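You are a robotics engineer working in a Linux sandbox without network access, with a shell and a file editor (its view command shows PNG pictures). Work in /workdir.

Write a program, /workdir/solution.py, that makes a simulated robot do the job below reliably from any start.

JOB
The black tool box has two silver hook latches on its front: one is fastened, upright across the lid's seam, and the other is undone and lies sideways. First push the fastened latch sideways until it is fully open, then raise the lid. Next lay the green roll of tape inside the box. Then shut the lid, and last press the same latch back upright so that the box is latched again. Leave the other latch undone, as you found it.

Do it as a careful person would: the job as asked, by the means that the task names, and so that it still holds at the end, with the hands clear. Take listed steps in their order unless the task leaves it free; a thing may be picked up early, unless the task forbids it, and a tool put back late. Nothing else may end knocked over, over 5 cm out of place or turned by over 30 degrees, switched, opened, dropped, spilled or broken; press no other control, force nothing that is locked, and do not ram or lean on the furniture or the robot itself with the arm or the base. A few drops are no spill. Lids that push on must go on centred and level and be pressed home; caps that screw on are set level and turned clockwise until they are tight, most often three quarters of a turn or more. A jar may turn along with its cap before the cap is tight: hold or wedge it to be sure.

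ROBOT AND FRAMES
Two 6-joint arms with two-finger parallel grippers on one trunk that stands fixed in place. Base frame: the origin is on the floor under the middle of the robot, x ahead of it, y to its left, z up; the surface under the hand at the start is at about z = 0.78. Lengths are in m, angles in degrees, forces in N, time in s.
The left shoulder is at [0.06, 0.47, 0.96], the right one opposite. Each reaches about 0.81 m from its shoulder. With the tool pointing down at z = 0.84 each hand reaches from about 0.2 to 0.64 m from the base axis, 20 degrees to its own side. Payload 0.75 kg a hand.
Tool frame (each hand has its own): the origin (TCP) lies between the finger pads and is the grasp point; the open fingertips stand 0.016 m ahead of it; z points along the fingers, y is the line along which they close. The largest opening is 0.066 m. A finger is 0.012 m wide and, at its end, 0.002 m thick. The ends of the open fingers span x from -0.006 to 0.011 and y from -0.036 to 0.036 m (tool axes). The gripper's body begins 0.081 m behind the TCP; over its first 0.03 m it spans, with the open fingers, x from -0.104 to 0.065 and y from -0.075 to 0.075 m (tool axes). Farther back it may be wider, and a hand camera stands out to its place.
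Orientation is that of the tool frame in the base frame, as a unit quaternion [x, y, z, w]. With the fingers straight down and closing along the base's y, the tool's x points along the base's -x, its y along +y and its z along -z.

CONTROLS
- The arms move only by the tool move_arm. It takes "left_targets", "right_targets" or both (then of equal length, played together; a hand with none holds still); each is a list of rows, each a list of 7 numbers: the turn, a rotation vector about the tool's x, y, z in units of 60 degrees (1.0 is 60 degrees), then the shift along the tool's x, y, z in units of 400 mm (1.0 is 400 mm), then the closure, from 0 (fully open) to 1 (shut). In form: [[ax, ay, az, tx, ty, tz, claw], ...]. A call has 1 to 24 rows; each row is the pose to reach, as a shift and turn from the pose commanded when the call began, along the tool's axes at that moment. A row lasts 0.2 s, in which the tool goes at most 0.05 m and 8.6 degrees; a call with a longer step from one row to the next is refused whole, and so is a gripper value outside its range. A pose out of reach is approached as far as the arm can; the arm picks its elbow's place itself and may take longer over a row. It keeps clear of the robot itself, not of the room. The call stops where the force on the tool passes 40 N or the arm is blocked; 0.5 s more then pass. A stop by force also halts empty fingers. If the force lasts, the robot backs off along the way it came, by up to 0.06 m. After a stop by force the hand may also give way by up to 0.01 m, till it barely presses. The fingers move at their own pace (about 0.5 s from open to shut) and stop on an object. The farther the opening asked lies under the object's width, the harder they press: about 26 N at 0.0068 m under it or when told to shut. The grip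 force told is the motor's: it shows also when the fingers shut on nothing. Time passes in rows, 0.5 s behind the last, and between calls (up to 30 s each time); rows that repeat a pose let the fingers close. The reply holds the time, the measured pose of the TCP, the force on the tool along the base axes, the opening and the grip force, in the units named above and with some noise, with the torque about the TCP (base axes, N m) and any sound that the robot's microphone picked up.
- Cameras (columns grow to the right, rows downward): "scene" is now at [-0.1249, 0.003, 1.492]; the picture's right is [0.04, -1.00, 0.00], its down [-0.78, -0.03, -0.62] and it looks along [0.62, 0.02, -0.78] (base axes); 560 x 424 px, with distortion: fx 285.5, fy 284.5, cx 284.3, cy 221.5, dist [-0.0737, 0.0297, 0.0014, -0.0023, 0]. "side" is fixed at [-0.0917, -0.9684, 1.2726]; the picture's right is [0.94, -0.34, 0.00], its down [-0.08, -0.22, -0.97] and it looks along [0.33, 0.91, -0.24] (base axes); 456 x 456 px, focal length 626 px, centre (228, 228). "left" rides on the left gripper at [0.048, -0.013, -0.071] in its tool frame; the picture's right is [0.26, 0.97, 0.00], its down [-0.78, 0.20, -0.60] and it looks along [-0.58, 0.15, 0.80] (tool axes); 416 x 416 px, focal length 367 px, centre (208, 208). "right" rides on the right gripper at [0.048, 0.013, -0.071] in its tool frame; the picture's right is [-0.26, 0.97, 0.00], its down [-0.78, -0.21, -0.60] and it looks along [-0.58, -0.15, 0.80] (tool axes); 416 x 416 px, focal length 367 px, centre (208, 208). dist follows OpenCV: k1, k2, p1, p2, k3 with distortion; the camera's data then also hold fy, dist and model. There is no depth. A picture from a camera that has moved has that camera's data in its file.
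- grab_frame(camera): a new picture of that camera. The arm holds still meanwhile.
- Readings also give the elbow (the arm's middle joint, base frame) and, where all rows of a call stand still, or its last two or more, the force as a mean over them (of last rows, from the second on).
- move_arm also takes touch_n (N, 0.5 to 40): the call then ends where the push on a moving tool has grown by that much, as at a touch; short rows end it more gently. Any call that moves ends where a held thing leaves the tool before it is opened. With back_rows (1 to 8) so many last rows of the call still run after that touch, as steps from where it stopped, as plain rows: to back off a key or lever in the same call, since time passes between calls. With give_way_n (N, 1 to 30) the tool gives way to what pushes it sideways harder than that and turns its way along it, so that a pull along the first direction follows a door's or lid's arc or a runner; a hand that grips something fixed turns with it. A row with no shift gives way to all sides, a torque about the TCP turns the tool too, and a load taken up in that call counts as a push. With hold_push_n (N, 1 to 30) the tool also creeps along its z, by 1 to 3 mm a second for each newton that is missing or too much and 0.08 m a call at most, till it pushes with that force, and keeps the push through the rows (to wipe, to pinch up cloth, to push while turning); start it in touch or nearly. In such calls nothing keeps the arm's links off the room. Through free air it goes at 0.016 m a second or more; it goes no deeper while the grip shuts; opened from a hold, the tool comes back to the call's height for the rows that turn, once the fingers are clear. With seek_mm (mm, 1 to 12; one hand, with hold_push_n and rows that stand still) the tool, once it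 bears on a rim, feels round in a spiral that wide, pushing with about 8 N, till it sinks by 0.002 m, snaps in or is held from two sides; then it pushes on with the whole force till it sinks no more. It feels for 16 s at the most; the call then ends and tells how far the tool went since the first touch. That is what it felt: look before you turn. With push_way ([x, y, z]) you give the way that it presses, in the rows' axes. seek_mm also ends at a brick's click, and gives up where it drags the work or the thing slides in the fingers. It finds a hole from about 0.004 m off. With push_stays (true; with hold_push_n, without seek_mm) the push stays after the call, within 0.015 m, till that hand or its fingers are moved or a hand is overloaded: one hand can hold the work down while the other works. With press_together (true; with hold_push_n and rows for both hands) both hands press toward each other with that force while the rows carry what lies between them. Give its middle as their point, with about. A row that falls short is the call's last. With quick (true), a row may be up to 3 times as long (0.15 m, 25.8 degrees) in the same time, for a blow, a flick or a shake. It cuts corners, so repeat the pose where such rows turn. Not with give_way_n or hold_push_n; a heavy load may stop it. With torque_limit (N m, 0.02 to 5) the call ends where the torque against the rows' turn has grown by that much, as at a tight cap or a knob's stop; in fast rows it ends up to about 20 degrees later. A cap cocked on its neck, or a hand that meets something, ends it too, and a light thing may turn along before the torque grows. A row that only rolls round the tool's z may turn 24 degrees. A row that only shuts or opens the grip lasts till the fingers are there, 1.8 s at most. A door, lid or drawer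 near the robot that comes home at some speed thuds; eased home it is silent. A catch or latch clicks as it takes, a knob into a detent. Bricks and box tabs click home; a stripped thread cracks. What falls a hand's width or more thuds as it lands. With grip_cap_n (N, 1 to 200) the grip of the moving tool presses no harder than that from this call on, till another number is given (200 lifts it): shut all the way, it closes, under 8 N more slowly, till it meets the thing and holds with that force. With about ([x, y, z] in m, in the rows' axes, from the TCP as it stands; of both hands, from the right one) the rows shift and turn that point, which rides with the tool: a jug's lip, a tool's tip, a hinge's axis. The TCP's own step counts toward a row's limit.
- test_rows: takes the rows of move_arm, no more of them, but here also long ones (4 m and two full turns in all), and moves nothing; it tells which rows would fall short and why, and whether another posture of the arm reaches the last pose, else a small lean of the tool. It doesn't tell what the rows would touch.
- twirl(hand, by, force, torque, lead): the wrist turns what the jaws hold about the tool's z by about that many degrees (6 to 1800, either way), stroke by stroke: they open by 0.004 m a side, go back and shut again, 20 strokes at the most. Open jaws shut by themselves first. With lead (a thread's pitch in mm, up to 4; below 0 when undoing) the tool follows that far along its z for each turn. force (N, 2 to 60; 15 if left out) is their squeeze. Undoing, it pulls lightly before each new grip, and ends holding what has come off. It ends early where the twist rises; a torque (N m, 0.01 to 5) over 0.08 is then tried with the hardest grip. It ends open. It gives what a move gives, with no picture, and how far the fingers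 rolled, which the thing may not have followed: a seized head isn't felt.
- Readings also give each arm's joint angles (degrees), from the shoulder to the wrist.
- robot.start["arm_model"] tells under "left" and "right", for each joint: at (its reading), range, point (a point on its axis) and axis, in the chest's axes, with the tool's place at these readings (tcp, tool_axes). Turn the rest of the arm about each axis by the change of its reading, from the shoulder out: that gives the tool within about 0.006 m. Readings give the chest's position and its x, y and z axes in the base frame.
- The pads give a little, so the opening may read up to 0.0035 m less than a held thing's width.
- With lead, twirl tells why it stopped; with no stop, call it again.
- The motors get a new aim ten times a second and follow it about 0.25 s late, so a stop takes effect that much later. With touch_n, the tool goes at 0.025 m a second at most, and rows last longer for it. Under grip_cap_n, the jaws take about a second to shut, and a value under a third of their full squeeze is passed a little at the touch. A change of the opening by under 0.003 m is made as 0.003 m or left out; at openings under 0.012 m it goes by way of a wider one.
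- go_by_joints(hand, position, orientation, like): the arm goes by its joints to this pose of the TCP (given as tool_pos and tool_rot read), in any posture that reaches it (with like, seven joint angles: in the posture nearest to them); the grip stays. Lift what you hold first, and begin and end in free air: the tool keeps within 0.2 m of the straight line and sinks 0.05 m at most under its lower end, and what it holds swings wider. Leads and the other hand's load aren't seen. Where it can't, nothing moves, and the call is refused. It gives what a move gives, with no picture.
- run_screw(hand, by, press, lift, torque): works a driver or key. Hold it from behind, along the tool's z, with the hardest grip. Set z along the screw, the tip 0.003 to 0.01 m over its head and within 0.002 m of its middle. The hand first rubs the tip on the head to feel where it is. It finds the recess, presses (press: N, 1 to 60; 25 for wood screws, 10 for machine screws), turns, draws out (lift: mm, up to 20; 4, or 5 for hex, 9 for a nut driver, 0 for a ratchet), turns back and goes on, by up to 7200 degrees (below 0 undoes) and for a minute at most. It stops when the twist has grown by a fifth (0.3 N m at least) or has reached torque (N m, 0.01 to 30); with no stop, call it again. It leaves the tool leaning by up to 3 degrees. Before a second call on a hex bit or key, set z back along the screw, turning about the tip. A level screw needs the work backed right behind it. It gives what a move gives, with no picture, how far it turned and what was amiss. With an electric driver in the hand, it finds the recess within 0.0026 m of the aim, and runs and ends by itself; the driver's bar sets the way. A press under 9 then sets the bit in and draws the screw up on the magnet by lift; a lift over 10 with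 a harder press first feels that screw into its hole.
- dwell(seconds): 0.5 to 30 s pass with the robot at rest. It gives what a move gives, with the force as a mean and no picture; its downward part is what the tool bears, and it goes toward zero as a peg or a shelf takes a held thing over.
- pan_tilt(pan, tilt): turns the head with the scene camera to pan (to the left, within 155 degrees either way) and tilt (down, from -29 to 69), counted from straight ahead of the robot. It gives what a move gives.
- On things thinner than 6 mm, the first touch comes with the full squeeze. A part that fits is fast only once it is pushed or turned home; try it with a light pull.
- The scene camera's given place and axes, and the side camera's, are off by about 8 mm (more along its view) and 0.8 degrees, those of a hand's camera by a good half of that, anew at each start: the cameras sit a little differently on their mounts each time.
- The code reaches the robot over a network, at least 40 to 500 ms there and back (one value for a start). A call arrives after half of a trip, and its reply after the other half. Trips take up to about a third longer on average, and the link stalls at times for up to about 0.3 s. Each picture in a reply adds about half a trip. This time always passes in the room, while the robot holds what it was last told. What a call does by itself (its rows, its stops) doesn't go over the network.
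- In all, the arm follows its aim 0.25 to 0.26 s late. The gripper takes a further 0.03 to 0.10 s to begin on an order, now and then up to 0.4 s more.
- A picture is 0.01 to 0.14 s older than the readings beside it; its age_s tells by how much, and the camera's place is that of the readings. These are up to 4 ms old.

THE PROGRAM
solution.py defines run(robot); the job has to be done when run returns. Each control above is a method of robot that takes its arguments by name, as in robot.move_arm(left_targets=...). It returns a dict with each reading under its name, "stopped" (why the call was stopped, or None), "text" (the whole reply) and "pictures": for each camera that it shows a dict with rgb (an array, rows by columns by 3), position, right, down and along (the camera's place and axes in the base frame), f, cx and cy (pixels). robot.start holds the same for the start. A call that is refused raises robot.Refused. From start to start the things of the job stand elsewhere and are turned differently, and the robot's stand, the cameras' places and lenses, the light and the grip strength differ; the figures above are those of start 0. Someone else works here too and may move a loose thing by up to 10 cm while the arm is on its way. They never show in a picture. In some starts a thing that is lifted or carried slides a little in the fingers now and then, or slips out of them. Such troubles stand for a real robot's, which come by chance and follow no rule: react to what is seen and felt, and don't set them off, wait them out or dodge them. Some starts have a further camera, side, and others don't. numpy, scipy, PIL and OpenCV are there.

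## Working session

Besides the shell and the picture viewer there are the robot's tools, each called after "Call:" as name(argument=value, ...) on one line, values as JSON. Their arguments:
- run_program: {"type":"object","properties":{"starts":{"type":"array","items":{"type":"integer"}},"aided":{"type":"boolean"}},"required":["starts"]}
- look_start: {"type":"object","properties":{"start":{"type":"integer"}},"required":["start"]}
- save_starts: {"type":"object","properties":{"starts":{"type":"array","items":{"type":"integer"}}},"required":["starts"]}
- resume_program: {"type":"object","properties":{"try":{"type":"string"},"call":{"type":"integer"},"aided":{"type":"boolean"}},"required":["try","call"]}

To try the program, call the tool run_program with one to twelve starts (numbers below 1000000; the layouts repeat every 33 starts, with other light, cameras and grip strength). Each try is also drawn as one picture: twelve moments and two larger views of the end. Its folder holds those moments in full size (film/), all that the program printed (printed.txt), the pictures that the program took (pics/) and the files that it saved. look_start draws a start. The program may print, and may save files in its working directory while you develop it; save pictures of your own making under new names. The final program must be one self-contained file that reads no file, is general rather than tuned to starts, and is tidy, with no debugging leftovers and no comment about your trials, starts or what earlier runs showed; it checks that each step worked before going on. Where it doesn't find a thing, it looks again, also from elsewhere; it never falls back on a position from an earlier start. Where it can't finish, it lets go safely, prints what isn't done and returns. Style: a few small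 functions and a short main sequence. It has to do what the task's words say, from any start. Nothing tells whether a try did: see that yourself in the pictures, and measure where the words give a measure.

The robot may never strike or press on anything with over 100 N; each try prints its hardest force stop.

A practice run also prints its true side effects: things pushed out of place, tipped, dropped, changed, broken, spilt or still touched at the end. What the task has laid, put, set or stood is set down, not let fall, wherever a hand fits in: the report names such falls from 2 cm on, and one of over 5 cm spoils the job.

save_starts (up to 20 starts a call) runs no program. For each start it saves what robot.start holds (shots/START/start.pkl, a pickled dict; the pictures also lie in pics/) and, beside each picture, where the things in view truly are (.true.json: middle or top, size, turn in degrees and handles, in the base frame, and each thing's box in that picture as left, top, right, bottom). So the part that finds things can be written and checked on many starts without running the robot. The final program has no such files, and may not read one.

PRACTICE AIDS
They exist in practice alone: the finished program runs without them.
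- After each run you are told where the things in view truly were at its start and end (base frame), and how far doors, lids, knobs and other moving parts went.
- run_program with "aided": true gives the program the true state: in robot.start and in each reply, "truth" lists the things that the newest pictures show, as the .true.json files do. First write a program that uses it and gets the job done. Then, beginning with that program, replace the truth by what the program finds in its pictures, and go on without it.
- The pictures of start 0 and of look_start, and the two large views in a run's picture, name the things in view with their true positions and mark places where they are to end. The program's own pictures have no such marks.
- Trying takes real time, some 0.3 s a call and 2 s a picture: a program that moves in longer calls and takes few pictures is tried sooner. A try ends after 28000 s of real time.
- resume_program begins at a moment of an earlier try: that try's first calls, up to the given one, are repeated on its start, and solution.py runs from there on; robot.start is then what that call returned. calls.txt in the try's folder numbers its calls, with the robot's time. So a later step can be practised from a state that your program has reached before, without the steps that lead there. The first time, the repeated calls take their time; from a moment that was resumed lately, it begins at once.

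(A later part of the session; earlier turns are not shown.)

```bash
cd /workdir && ls -la && cat src/a_base.py
```

```text
total 188
drwxr-xr-x  8 agent agent  4096 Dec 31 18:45 .
drwxr-xr-x 22 root  root   4096 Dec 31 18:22 ..
-rw-r--r--  1 agent agent 63218 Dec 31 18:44 b1.pkl
-rw-r--r--  1 agent agent  1568 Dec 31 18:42 b1.py
-rw-r--r--  1 agent agent  1147 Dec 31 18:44 b2.py
-rw-r--r--  1 agent agent  1702 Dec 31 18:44 b3.py
-rw-r--r--  1 agent agent  4388 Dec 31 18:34 ba.py
-rw-r--r--  1 agent agent  2841 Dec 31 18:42 boxm.py
-rw-r--r--  1 agent agent   250 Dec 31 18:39 data.py
-rw-r--r--  1 agent agent   834 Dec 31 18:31 e1.py
-rw-r--r--  1 agent agent   976 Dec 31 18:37 e2.py
-rw-r--r--  1 agent agent   908 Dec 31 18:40 f1.py
-rw-r--r--  1 agent agent   586 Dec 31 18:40 f2.py
-rw-r--r--  1 agent agent  2753 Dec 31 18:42 f3.py
-rw-r--r--  1 agent agent  1858 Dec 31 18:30 kin.py
-rw-r--r--  1 agent agent  2382 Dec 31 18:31 lib0.py
-rw-r--r--  1 agent agent   684 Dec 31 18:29 mont.py
-rw-r--r--  1 agent agent  6853 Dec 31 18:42 mounts.pkl
drwxr-xr-x  2 agent agent  4096 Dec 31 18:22 pics
drwxr-xr-x 15 agent agent  4096 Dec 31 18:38 runs
drwxr-xr-x 42 agent agent  4096 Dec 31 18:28 shots
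-rw-r--r--  1 agent agent  3358 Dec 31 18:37 solution.py
drwxr-xr-x  2 agent agent  4096 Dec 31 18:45 src
drwxr-xr-x  3 agent agent  4096 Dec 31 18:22 start0
-rw-r--r--  1 agent agent   670 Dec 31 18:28 summ.py
-rw-r--r--  1 agent agent  1557 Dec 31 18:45 t_scene.py
drwxr-xr-x  2 agent agent  4096 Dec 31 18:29 v
-rw-r--r--  1 agent agent  4846 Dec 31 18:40 vis.py
-rw-r--r--  1 agent agent  1113 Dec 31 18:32 zoom.py
"""Unlatch the tool box, open it, lay the tape inside, shut it and latch it again."""
import itertools

import cv2
import numpy as np
from numpy.linalg import inv, norm
from scipy.spatial.transform import Rotation


# ---------------------------------------------------------------- geometry

def turn(axis, degrees):
    return Rotation.from_euler(axis, degrees, degrees=True).as_matrix()


def spin(vector):
    return Rotation.from_rotvec(vector).as_matrix()


def rotvec(matrix):
    return Rotation.from_matrix(matrix).as_rotvec()


def pose(rotation=np.eye(3), position=(0, 0, 0)):
    frame = np.eye(4)
    frame[:3, :3], frame[:3, 3] = rotation, position
    return frame


def apply(frame, points):
    return np.asarray(points) @ frame[:3, :3].T + frame[:3, 3]


def nudge(frame, twist):
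    """The frame shifted by twist[:3] and turned about its origin by twist[3:]."""
    return pose(spin(twist[3:]) @ frame[:3, :3], frame[:3, 3] + twist[:3])


def gap(target, frame):
    """The twist that nudges frame onto target."""
    return np.r_[target[:3, 3] - frame[:3, 3], rotvec(target[:3, :3] @ frame[:3, :3].T)]


def tool(point, pitch=0, yaw=0, roll=0, at=(0, 0, 0)):
    """Tool pose with its point `at` on `point`. Pitch 0 points down, 90 ahead."""
    rotation = turn("z", yaw) @ turn("y", -pitch) @ np.diag([-1., 1, -1]) @ turn("z", roll)
    return pose(rotation, np.asarray(point) - rotation @ at)


def cuboids(*millimetres):
    return np.array(millimetres, float).reshape(-1, 3, 2) / 1000


# Shapes in the box's frame: origin on the floor under its middle, x to its back, y to the left.
TABLE = 0.78
HINGE = np.array([0.106, 0, 0.904])
PIVOTS = np.array([[-0.108, -0.112, 0.881], [-0.108, 0.112, 0.881]])
BODY = cuboids((-104, 104, -200, 200, 780, 903))
LID = cuboids((-104, 104, -200, 200, 904, 959.5), (-120, -104, -35, 35, 909, 916),
              (-9, 9, -75, 75, 976, 983), (-7, 7, -74, -62, 960, 976), (-7, 7, 62, 74, 960, 976))
HOOK = cuboids((-2, 2, -12, 6, -6, 6), (-2, 2, -12, -4, 6, 40), (-2, 2, -12, 8, 40, 46),
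               (-16, -2, -12, -8, 27, 46))
DECK = cuboids((-400, 165, -700, 700, 700, 830))


def lid_frame(degrees):
    rotation = turn("y", degrees)
    return pose(rotation, HINGE - rotation @ HINGE)


def hook_frame(hook, degrees):
    return pose(turn("x", degrees), PIVOTS[hook])


def finger_outlines(width):
    """For each finger, the corners of its outline as the hand camera sees it (tool frame)."""
    one = np.array([[-14.5, 3, -24], [-0.7, -0.7, 16], [8.8, -0.7, 16], [8.8, 1.5, 16],
                    [14.9, 14.2, -14]]) / 1000 + [0, width / 2, 0]
    return one, one * [1, -1, 1]


def pieces_along(corners, count):
    """Short pieces (start, end) spread along each side of a polyline."""
    share = (np.arange(count)[:, None, None] + [[1], [1.1]]) / (count + 1)
    return np.concatenate([a + share * (b - a) for a, b in corners])


# ---------------------------------------------------------------- pictures

class View:
    """One picture with its camera, and the edges in it."""
    BINS = 12

    def __init__(self, picture):
        self.rgb = picture["rgb"]
        self.height, self.width = self.rgb.shape[:2]
        axes = np.array([picture["right"], picture["down"], picture["along"]]).T
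        self.frame = pose(spin(rotvec(axes)), picture["position"])
        self.focal = np.array([picture["f"], picture.get("fy", picture["f"])])
        self.centre = np.array([picture["cx"], picture["cy"]]) - 0.5
        self.dist = np.array(picture.get("dist", [0] * 5), float)
        self.log = np.log(cv2.GaussianBlur(self.rgb.astype(np.float32), (0, 0), 0.8) + 10)
        self.hidden = np.zeros((self.height, self.width), np.uint8)

    def pixels(self, points):
        """Project points given in the camera's frame."""
        x, y = np.moveaxis(points[..., :2] / np.maximum(points[..., 2:], 1e-3), -1, 0)
        k1, k2, p1, p2, _ = self.dist
        r = np.minimum(x * x + y * y, 4)
        k = 1 + k1 * r + k2 * r * r
        return np.stack([x * k + 2 * p1 * x * y + p2 * (r + 2 * x * x),
                         y * k + 2 * p2 * x * y + p1 * (r + 2 * y * y)], -1) * self.focal + self.centre

    def cells(self, pixels):
        u, v = np.moveaxis(np.rint(pixels).astype(int), -1, 0)
        return v.clip(0, self.height - 1), u.clip(0, self.width - 1)

    def shows(self, pixels):
        v, u = self.cells(pixels)
        inside = (u > 3) & (v > 3) & (u < self.width - 4) & (v < self.height - 4)
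        return inside & (self.hidden[v, u] == 0)

    def hide(self, points):
        """Leave out the part of the picture that these points (camera frame) span."""
        hull = cv2.convexHull(np.rint(self.pixels(points)).astype(np.int32))
        cv2.fillPoly(self.hidden, [hull], 1)
        cv2.polylines(self.hidden, [hull], True, 1, 11)

    def line_distances(self):
        """For each direction, every pixel's distance to a straight edge that runs that way."""
        canvas = np.full((self.BINS, self.height, self.width), 255, np.uint8)
        for plane in (self.log.mean(2), self.log[..., 0]):
            grey = np.clip((plane - np.log(14)) * 86, 0, 255).astype(np.uint8)
            lines = cv2.createLineSegmentDetector().detect(grey)[0]
            for x0, y0, x1, y1 in [] if lines is None else lines.reshape(-1, 4).tolist():
                if np.hypot(x1 - x0, y1 - y0) > 7:
                    low = int(np.floor(np.arctan2(y1 - y0, x1 - x0) / np.pi * self.BINS))
                    for k in (low, low + 1):
                        cv2.line(canvas[k % self.BINS], (round(x0), round(y0)), (round(x1), round(y1)), 0)
        return np.array([cv2.distanceTransform(c, cv2.DIST_L2, 3) for c in canvas])

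    def edge_offsets(self, pieces, reach):
        """For each piece: its normal, how far off the nearest clear edge lies, and its clarity."""
        along = pieces[:, 1] - pieces[:, 0]
        along /= norm(along, axis=1)[:, None] + 1e-9
        normal = np.c_[-along[:, 1], along[:, 0]]
        steps = np.arange(-reach - 1, reach + 1.1, 0.5)
        grid = (pieces[:, 0, None, None] + normal[:, None, None] * steps[:, None, None]
                + along[:, None, None] * np.arange(-3, 4)[:, None]).astype(np.float32)
        profile = cv2.remap(self.log, grid.reshape(len(grid), -1, 2), None, cv2.INTER_LINEAR,
                            borderMode=cv2.BORDER_REPLICATE).reshape(len(grid), -1, 7, 3).mean(2)
        slope = norm(profile[:, 2:] - profile[:, :-2], axis=2) / np.sqrt(3)
        low, mid, high, steps = slope[:, :-2], slope[:, 1:-1], slope[:, 2:], steps[2:-2]
        peak = (mid >= low) & (mid > high)
        best = np.arange(len(grid)), np.argmax(peak * np.sqrt(mid) * np.exp(-(steps / reach) ** 2 / 2), 1)
        shift = peak * (high - low) / np.maximum(2 * mid - low - high, 1e-6) / 4
        return normal, steps[best[1]] + shift[best], (peak * np.clip(mid / 0.02 - 0.6, 0, 1))[best]


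def edges_of(cuboid):
    for axis, i, j in itertools.product(range(3), (0, 1), (0, 1)):
        start = cuboid[range(3), np.roll([0, i, j], axis)]
        yield start, np.where(np.arange(3) == axis, cuboid[:, 1], start)


def in_shadow(points, eye, cuboid):
    """Which points does the cuboid hide from the eye?"""
    rays = eye - points
    rays[np.abs(rays) < 1e-9] = 1e-9
    share = ((cuboid + [2e-4, -2e-4]).T[:, None] - points) / rays
    return share.min(0).max(1).clip(0) < share.max(0).min(1).clip(None, 1)


def visible_pieces(view, frame, shape, obstacles, margin):
    """Short pieces of a shape's edges that the camera sees. Frames lead into the camera's."""
    found = [np.zeros((0, 2, 3))]
    for start, end in (edge for cuboid in shape for edge in edges_of(cuboid)):
        points = np.linspace(start, end, 200)
        seen = apply(frame, points)
        pixels = view.pixels(seen)
        keep = (seen[:, 2] > 0.03) & (pixels > -margin).all(1)
        keep &= (pixels < np.add([view.width, view.height], margin)).all(1)
        run = np.r_[0, np.cumsum(norm(np.diff(pixels[keep], axis=0), axis=1))]
        length = norm(end - start)
        if run[-1] >= 5:
            count = max(1, round(run[-1] / np.clip(view.focal[0] / 30 * (length / 0.1) ** 0.3, 4, 14)))
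            points = points[keep][np.searchsorted(run, (np.arange(count) + 0.5) / count * run[-1])]
            found.append(np.stack([points, points + (end - start) / length / 1000], 1))
    pieces = np.concatenate(found)
    for other, solids in obstacles:
        for cuboid in solids:
            points = apply(inv(other) @ frame, pieces[:, 0])
            pieces = pieces[~in_shadow(points, inv(other)[:3, 3], cuboid)]
    return pieces


# A model is a function (state, margin) -> projection, and a projection a function
# state -> pixels of the edge pieces that were visible when it was made.

def linearise(project, state, free):
    pixels = project(state)
    slopes = np.zeros((len(pixels), 2, len(state)))
    for k in free:
        slopes[..., k] = (project(state + 1e-5 * (np.arange(len(state)) == k)) - pixels)[:, 0] / 1e-5
    return pixels, slopes


def search(view, model, mean, cov, free, rng, count=2500):
    """The likely state whose edges lie best on the picture's lines, by narrowing random trials."""
    distances = view.line_distances()
    root = np.zeros((len(mean), len(free)))
    root[free] = np.linalg.cholesky(cov[np.ix_(free, free)])
    trials, best = 1.15 * rng.standard_normal((2 * count, len(free))), np.zeros(len(free))
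    for margin in (60, 60, 60, 15, 15, 15, 15, 15, 15):
        state = mean + root @ best
        pieces, slopes = linearise(model(state, margin), state, free)
        if len(pieces) < 10:
            break
        du, dv = (pieces[:, 1] - pieces[:, 0]).T
        bins = np.rint(np.arctan2(dv, du) / np.pi * view.BINS).astype(int) % view.BINS
        moves = (trials - best) @ (slopes @ root).reshape(-1, len(free)).T
        pixels = (pieces[:, 0] + moves.reshape(len(trials), -1, 2)).astype(np.float32)
        scale = np.clip(np.median(norm(pixels.std(0), axis=1)) / 3, 2, 14)
        hits = 1 / (1 + (distances[(bins, *view.cells(pixels))] / scale) ** 2)
        score = np.where(view.shows(pixels), hits, 0.4).mean(1) - 0.002 * (trials ** 2).sum(1)
        elite = trials[np.argsort(-score)[:60]]
        best = elite[:5].mean(0)
        jitter = rng.multivariate_normal(0 * best, np.atleast_2d(np.cov(elite.T)), count)
        trials = np.r_[elite, rng.choice(elite, count) + jitter * rng.uniform(0.1, 0.8, (count, 1))]
    return mean + root @ best


def refine(view, model, state, mean, cov, free, noise):
    """Pull the model onto the nearest edges. Gives the state, its covariance and the share matched."""
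    for reach in (6, 4, 3, 2.5, 2, 2):
        pieces, slopes = linearise(model(state, 0), state, free)
        keep = view.shows(pieces[:, 0])
        if keep.sum() < 25:
            return mean, cov, 0.0
        normal, offset, clarity = view.edge_offsets(pieces[keep], reach)
        rows, step = np.einsum("mi,mik->mk", normal, slopes[keep]), 0 * state
        for _ in range(4):
            weight = clarity / (1 + ((offset - rows @ step) / reach * 2) ** 2) / noise ** 2
            sharper = inv(inv(cov) + rows.T @ (rows * weight[:, None]))
            step = sharper @ (rows.T @ (weight * offset) + inv(cov) @ (mean - state))
        state = state + step
    return state, (sharper + sharper.T) / 2, float(np.mean(clarity * (np.abs(offset) < 1.5)))


def fit(view, model, mean, cov, free, enough, noise=3.0):
    """The best of a few searches; it ends early with one that matches well enough."""
    rng, results = np.random.default_rng(0), []
    while len(results) < 3 and not any(r[2] >= enough for r in results):
        results.append(refine(view, model, search(view, model, mean, cov, free, rng), mean, cov, free, noise))
    return max(results, key=lambda r: r[2])
```

```bash
cd /workdir && cat lib0.py e2.py kin.py data.py t_scene.py zoom.py; cat f3.py b3.py
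```

```text
import numpy as np, pickle, cv2
from scipy.spatial.transform import Rotation as Rot
np.set_printoptions(precision=4,suppress=True,linewidth=170)
def rz(a): return Rot.from_euler('z',a,degrees=True).as_matrix()
def ry(a): return Rot.from_euler('y',a,degrees=True).as_matrix()
def rx(a): return Rot.from_euler('x',a,degrees=True).as_matrix()
DOWN=np.diag([-1.,1,-1])
def tool(pitch,yaw=0,roll=0): return rz(yaw)@ry(-pitch)@DOWN@rz(roll)
LOG=[]
class Arm:
    def __init__(s,robot,side):
        s.robot=robot;s.side=side;s.claw=0.;s.read(robot.start);s.cp,s.cR=s.p.copy(),s.R.copy()
    def read(s,r):
        s.r=r;s.p=np.array(r[s.side+'_tool_pos']);s.R=Rot.from_quat(r[s.side+'_tool_rot']).as_matrix()
        s.F=np.array(r[s.side+'_wrist_force']);s.w=r[s.side+'_grip_width']
    def path(s,poses,claw=None,step=0.03,astep=7,hold=0,say=True,**kw):
        if claw is not None: s.claw=claw
        pts=[];p0,R0=s.cp,s.cR
        for p,R in poses:
            p=np.array(p,float);rv=Rot.from_matrix(R0.T@R).as_rotvec()
            n=max(1,int(np.ceil(max(np.linalg.norm(p-p0)/step,np.degrees(np.linalg.norm(rv))/astep))))
            for k in range(1,n+1): pts.append((p0+(p-p0)*k/n,R0@Rot.from_rotvec(rv*k/n).as_matrix()))
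            p0,R0=p,R
        pts+=[pts[-1]]*hold
        while pts:
            c,pts=pts[:24],pts[24:]
            rows=[[*map(float,Rot.from_matrix(s.cR.T@R).as_rotvec()/np.radians(60)),*map(float,s.cR.T@(p-s.cp)/0.4),s.claw] for p,R in c]
            r=s.robot.move_arm(**{s.side+'_targets':rows},**kw);s.read(r)
            s.cp,s.cR=c[-1]
            if say: print(s.side,'t',r['time'],'cmd',s.cp,'err mm',((s.p-s.cp)*1000).round(1),'deg',np.degrees(Rot.from_matrix(s.R@s.cR.T).as_rotvec()).round(1),'F',s.F,'w',s.w,r[s.side+'_grasp_force'],'stop',r['stopped'],[l for l in r['text'].split('\n') if 'sound' in l or 'heard' in l],[(t['name'][:14],t['now']) for t in r.get('truth',[]) if 'now' in t] if isinstance(r.get('truth'),list) else '')
            if r['stopped']:
                s.cp,s.cR=s.p.copy(),s.R.copy();return r
        return r
    def go(s,p,R,**kw): return s.path([(p,R)],**kw)
def truth(r):
    t=r['truth']
    if isinstance(t,dict): t=t['things']
    return {x['name']:x for x in t}
def snap(robot,cam,tag):
    r=robot.grab_frame(camera=cam);r=dict(r);r['tag']=tag;LOG.append(r)
    pickle.dump(LOG,open('log.pkl','wb'));return r
def run(robot):
    T=truth(robot.start);h=T['right tool box hook'];piv=np.array(h['pivot']);yaw=T['tool box']['yaw']+90;B=rz(yaw)
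    L=Arm(robot,'left');R=Arm(robot,'right')
    R.go([0.25,-0.33,1.08],tool(0),say=False)
    L.go([0.25,0.36,1.12],tool(0),say=False)
    robot.pan_tilt(pan=5,tilt=52)
    snap(robot,'scene','scene')
    R.go([0.26,-0.22,0.98],tool(-15),say=False);snap(robot,'right','cal')
    L.go([0.28,0.5,1.05],tool(-15),say=False);snap(robot,'left','cal')
    L.go([0.15,0.2,1.1],tool(20),say=False)
    for pitch,y,d in [(20,0,[-0.17,0.03,0.12]),(30,0,[-0.13,0,0.07]),(45,0,[-0.12,0,0.04]),(45,0,[-0.06,0,0.035]),(55,0,[-0.06,0.1,0.04]),(25,-20,[-0.12,0.25,0.08]),(0,0,[-0.14,-0.02,0.14])]:
        L.go(piv+B@d,tool(pitch,yaw+y));r=snap(robot,'left',(pitch,d))
    L.go([0.2,0.3,1.1],tool(0),say=False)
    for pitch,y,d in [(20,20,[-0.17,-0.08,0.12]),(30,20,[-0.1,-0.06,0.06])]:
        R.go(piv+B@d,tool(pitch,yaw+y));r=snap(robot,'right',(pitch,d))
import numpy as np, pickle
from scipy.spatial.transform import Rotation as Rot
from scipy.optimize import least_squares
D=pickle.load(open('/workdir/shots/0/start.pkl','rb'))
AM=D['arm_model']; CH=np.array([0,0,0.96])
def fk(side,q,pts=False):
    m=AM[side]; R=np.eye(3); t=np.zeros(3); P=[]
    for i in range(7):
        a=np.array(m['axis'][i]); p=np.array(m['point'][i])
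        P.append(R@p+t+CH)
        if not a.any(): continue
        r=Rot.from_rotvec(a/np.linalg.norm(a)*np.radians(q[i]-m['at'][i])).as_matrix()
        t=t+R@(p-r@p); R=R@r
    pos=R@np.array(m['tcp'])+t+CH; Rt=R@np.array(m['tool_axes']).T
    return (pos,Rt,P) if pts else (pos,Rt)
def ik(side,pos,R,q0=None):
    m=AM[side]; q0=np.array(m['at'] if q0 is None else q0,float); idx=[0,1,3,4,5,6]
    lo=np.array([m['range'][i][0] for i in idx]);hi=np.array([m['range'][i][1] for i in idx])
    def f(x):
        q=np.zeros(7);q[idx]=x;p,r=fk(side,q)
        return np.r_[(p-pos)*1000,Rot.from_matrix(R.T@r).as_rotvec()*200]
    s=least_squares(f,np.clip(q0[idx],lo+.01,hi-.01),bounds=(lo,hi))
    q=np.zeros(7);q[idx]=s.x
    return q,np.linalg.norm(s.fun)
def tool(pitch,yaw=0,roll=0):
    """pitch: 0 = down, 90 = forward"""
    R0=np.array([[-1,0,0],[0,1,0],[0,0,-1.]])
    return Rot.from_euler('z',yaw,degrees=True).as_matrix()@Rot.from_euler('y',-pitch,degrees=True).as_matrix()@R0@Rot.from_euler('z',roll,degrees=True).as_matrix()
if __name__=='__main__':
    np.set_printoptions(precision=3,suppress=True,linewidth=150)
    for s in ('left','right'):
        print(fk(s,np.zeros(7),True))
    for side in ('right','left'):
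      for p in ([0.2,0.0,0.93],[0.28,0.04,0.93],[0.32,0.04,0.93],[0.23,0.12,0.93],[0.25,-0.05,0.93]):
        q=None
        for pitch in (0,30,45,60,90):
            q,e=ik(side,np.array(p),tool(pitch),q); print(side,p,pitch,q.round(0),round(e,1))
import pickle,numpy as np,glob
def load(run): return pickle.load(open(f'/workdir/runs/{run}/log.pkl','rb'))
def pic(r): return list(r['pictures'].values())[0]
def truth(r): return {x['name']:x for x in r['truth']}
S4=[0,3,5,7,8,10,13,19,22,25,32,18]
exec(open('src/a_base.py').read())
from data import *
from zoom import tile
import time
np.set_printoptions(precision=1,suppress=True,linewidth=170)
def draw(view,uv,k=2,g=.7):
    im=cv2.resize((255*(view.rgb[...,::-1]/255.)**g).astype(np.uint8),None,fx=k,fy=k,interpolation=cv2.INTER_CUBIC)
    for (u,v),ok in zip(uv,view.shows(uv)):
        if ok: cv2.circle(im,(int((u+.5)*k),int((v+.5)*k)),1,(0,255,0),-1)
    return im
import json
cases=[(s,pic(load(f'004_start{s}')[0])) for s in S4]+[(s,pickle.load(open(f'shots/{s}/start.pkl','rb'))['pictures']['scene']) for s in range(0,40,2)]
ims=[]
for s,p in cases:
    T={t['name']:t for t in json.load(open(f'shots/{s}/pics/000_scene.true.json'))['things']}['tool box']
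    v=View(p)
    def fr(x):
        cam=inv(v.frame@nudge(np.eye(4),x[3:]));b=cam@pose(turn('z',np.degrees(x[2])),[x[0],x[1],0])
        return [(b,BODY),(b,LID),(b@hook_frame(0,0),HOOK),(b@hook_frame(1,90),HOOK),(cam,DECK)]
    def model(x,m):
        F=fr(x);S=[visible_pieces(v,f,sh,F,m) for f,sh in F[:4]]
        return lambda x:v.pixels(np.concatenate([apply(f,p) for (f,_),p in zip(fr(x),S)]))
    t=time.time()
    x,C,q=fit(v,model,np.r_[.37,.14,np.zeros(7)],np.diag(np.r_[.06,.08,.2,.004,.004,.008,[.012]*3]**2),list(range(9)),.8,noise=2)
    print(s,(x[:2]-T['centre'][:2])*1000,round(np.degrees(x[2])-T['yaw']-90,1),round(q,2),np.sqrt(np.diag(C))[:3]*1000,round(time.time()-t,1));ims.append((q,draw(v,model(x,0)(x)[:,0],2)[200:700,150:800]))
ims.sort(key=lambda a:a[0]);cv2.imwrite('v/a.png',tile([i for _,i in ims[:4]],2))
import cv2,numpy as np
def enh(im,g=0.55):
    return (255*(im/255.)**g).astype(np.uint8)
def zoom(f,box,k,g=0.6,grid=10):
    im=cv2.imread(f) if isinstance(f,str) else f
    x0,y0,x1,y1=box
    c=im[y0:y1,x0:x1].astype(float)
    lo,hi=np.percentile(c,0.5),np.percentile(c,99.5)
    c=(255*np.clip((c-lo)/(hi-lo),0,1)**g).astype(np.uint8)
    c=cv2.resize(c,None,fx=k,fy=k,interpolation=cv2.INTER_CUBIC)
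    for x in range((x0+grid-1)//grid*grid,x1,grid):
        X=int((x-x0+.5)*k);cv2.line(c,(X,0),(X,8),(0,255,255));cv2.putText(c,str(x),(X-10,20),0,.35,(0,255,255))
        for y in range((y0+grid-1)//grid*grid,y1,grid): cv2.circle(c,(X,int((y-y0+.5)*k)),1,(0,0,255),-1)
    for y in range((y0+grid-1)//grid*grid,y1,grid):
        Y=int((y-y0+.5)*k);cv2.line(c,(0,Y),(8,Y),(0,255,255));cv2.putText(c,str(y),(10,Y+4),0,.35,(0,255,255))
    return c
def tile(ims,cols):
    h=max(i.shape[0] for i in ims);w=max(i.shape[1] for i in ims)
    M=np.zeros((h*((len(ims)+cols-1)//cols),w*cols,3),np.uint8)
    for k,i in enumerate(ims): M[k//cols*h:k//cols*h+i.shape[0],k%cols*w:k%cols*w+i.shape[1]]=i
    return M
from vis import *
from data import *
from zoom import tile
np.set_printoptions(precision=2,suppress=True,linewidth=170)
def mount(side):
    s=1 if side=='left' else -1
    return pose(Rot.from_matrix([[.2561*s,-.7757,-.5768],[.9666,.2053*s,.153*s],[0,-.5968,.8024]]).as_matrix(),[.048,-.0128*s,-.0703])
def small(x): return pose(Rot.from_rotvec(x[3:6]).as_matrix(),x[:3])
def outline(m,w):
    out=[]
    for k,s in enumerate((1,-1)):
        ax,bx,z,sl,ox,oy,th,ya,yb,yc,zb=m[:11];dx,dy,dz=m[11:14]*s
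        A=np.array([ax+dx,s*(w/2+ya),z+dz]);B=np.array([bx+dx,s*(w/2+ya+yb),z+zb+dz]);C=B+[-sl,s*yc,-.04];A2=A+[0,s*th,0];D=A2+[ox,s*oy,-.03]
        for P,Q,n in ((A,B,8),(B,C,20),(A2,D,16)):
            for t in (np.arange(n)+1)/(n+1): out.append([P+(Q-P)*t,P+(Q-P)*(t+.02)])
    return np.array(out)
m0=np.array([.007,-.003,.016,.006,.008,.008,.001,.001,0,0,0,0,0,0]);msd=np.array([.003,.003,.00003,.01,.01,.01,.002,.003,.00001,.005,.00001,.00001,.00001,.00001])
P=np.diag(np.r_[.0025,.0025,.0055,[.008]*3]**2)
rng=np.random.default_rng(0)
V=[]
for s in S4:
    L=load(f'004_start{s}');V+=[(s,'right',View(pic(L[1])),.066),(s,'left',View(pic(L[2])),.066)]
for s in range(40):
    if s in S4: continue
    r=pickle.load(open(f'shots/{s}/start.pkl','rb'))
    V+=[(s,k,View(r['pictures'][k]),r[k+'_grip_width']) for k in ('left','right')]
proj=lambda v,side,x,m,w:v.pixels(apply(inv(mount(side)@small(x)),outline(m,w)))
X=[];Q=[]
for s,side,v,w in V:
    model=lambda x,_:(lambda x:proj(v,side,x,m0,w))
    x=search(v,model,np.zeros(6),P,rng);x,C,q=refine(v,model,x,np.zeros(6),P,noise=1.5);X.append(x);Q.append(q);v._d=None

m=m0.copy();n=len(V)
for it in range(9):
    I=np.diag(np.r_[1/msd**2,np.tile(1/np.diag(P),n)]);g=I@np.r_[m0-m,-np.concatenate(X)];rs=[]
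    for i,(s,side,v,w) in enumerate(V):
        if Q[i]<.6: continue
        uv,J=linearise(lambda y:proj(v,side,y[14:],y[:14],w),np.r_[m,X[i]],np.r_[msd,np.sqrt(np.diag(P))]);ok=v.sees(uv[:,0]);uv,J=uv[ok],J[ok,0]
        t=uv[:,1]-uv[:,0];t/=np.linalg.norm(t,axis=1)[:,None];nn,d,q=v.edge_offsets(uv[:,0],t,4 if it<3 else 2);H=np.einsum('mi,mik->mk',nn,J);wt=q/(1+d**2)
        idx=np.r_[0:14,14+6*i:20+6*i];I[np.ix_(idx,idx)]+=H.T@(H*wt[:,None]);g[idx]+=H.T@(wt*d);rs.append(np.median(abs(d)))
    dx=np.linalg.solve(I,g);m+=dx[:14];X=[x+dx[14+6*i:20+6*i] for i,x in enumerate(X)];print(np.mean(rs),np.max(rs),m*1000)
X=np.array(X);ok=np.array(Q)>.3
for side in ('left','right'):
    k=ok&np.array([v[1]==side for v in V]);print(side,X[k].mean(0)*1000,X[k].std(0)*1000,abs(X[k]).max(0)*1000)
pickle.dump({(v[0],v[1]):x for v,x in zip(V,X)},open('mounts.pkl','wb'))
cv2.imwrite('v/a.png',tile([draw(V[i][2],proj(V[i][2],V[i][1],X[i],m,V[i][3])[:,0],1) for i in np.argsort(Q)[:8]],4))
import boxm
from boxm import *
from data import *
np.set_printoptions(precision=1,suppress=True,linewidth=170)
MO=pickle.load(open('mounts.pkl','rb'));out=pickle.load(open('b1.pkl','rb'))
from collections import defaultdict
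res=defaultdict(list)
for s in S4:
    L=load(f'004_start{s}');T=truth(L[0]);a=np.array(T['left tool box hook']['pivot'])-T['right tool box hook']['pivot']
    yaw=np.degrees(np.arctan2(-a[0],a[1]));c=T['tool box']['centre'];Bx=pose(turn('z',yaw),[c[0],c[1],0])
    for _,side,i,Tt,x,C,q in [o for o in out if o[0]==s]:
        v=View(pic(L[i]));M=mount(side)@small(MO[s,side]);mask_fingers(v,M,.066)
        Tcb=inv(pose(Rot.from_rotvec(x[3:]).as_matrix()@Tt[:3,:3],Tt[:3,3]+x[:3])@M)@Bx
        ps=parts(0,(0,90))
        for k,((Tp,_),S) in enumerate(zip(ps,samples(v,Tcb,ps,0))):
            if not len(S): continue
            uv=v.pixels(apply(Tcb@Tp,S));ok=v.sees(uv[:,0]);uv=uv[ok];S=S[ok]
            if not len(S): continue
            t=uv[:,1]-uv[:,0];t/=np.linalg.norm(t,axis=1)[:,None];n,d,qq=v.edge_offsets(uv[:,0],t,4)
            for j in range(len(S)):
                ax=np.argmax(abs(S[j,1]-S[j,0]));o=[a for a in range(3) if a!=ax]
                g=[n[j]@(v.pixels(apply(Tcb@Tp,S[j,0]+np.eye(3)[a]*.001))-uv[j,0]) for a in o]
                res[min(k,2),'xyz'[ax],tuple((S[j,0,o]*1000).round(1).tolist())].append((*g,d[j],qq[j]))
for k in sorted(res):
    a=np.array(res[k])
    if len(a)<40: continue
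    w=a[:,3].copy()
    for _ in range(5):
        x=np.linalg.solve(a[:,:2].T@(a[:,:2]*w[:,None])+np.eye(2)*20,a[:,:2].T@(w*a[:,2]));r=a[:,2]-a[:,:2]@x;w=a[:,3]/(1+r**2)
    print(k,len(a),'q %.2f'%a[:,3].mean(),'shift',x,'mad %.1f'%np.median(abs(r)))
```

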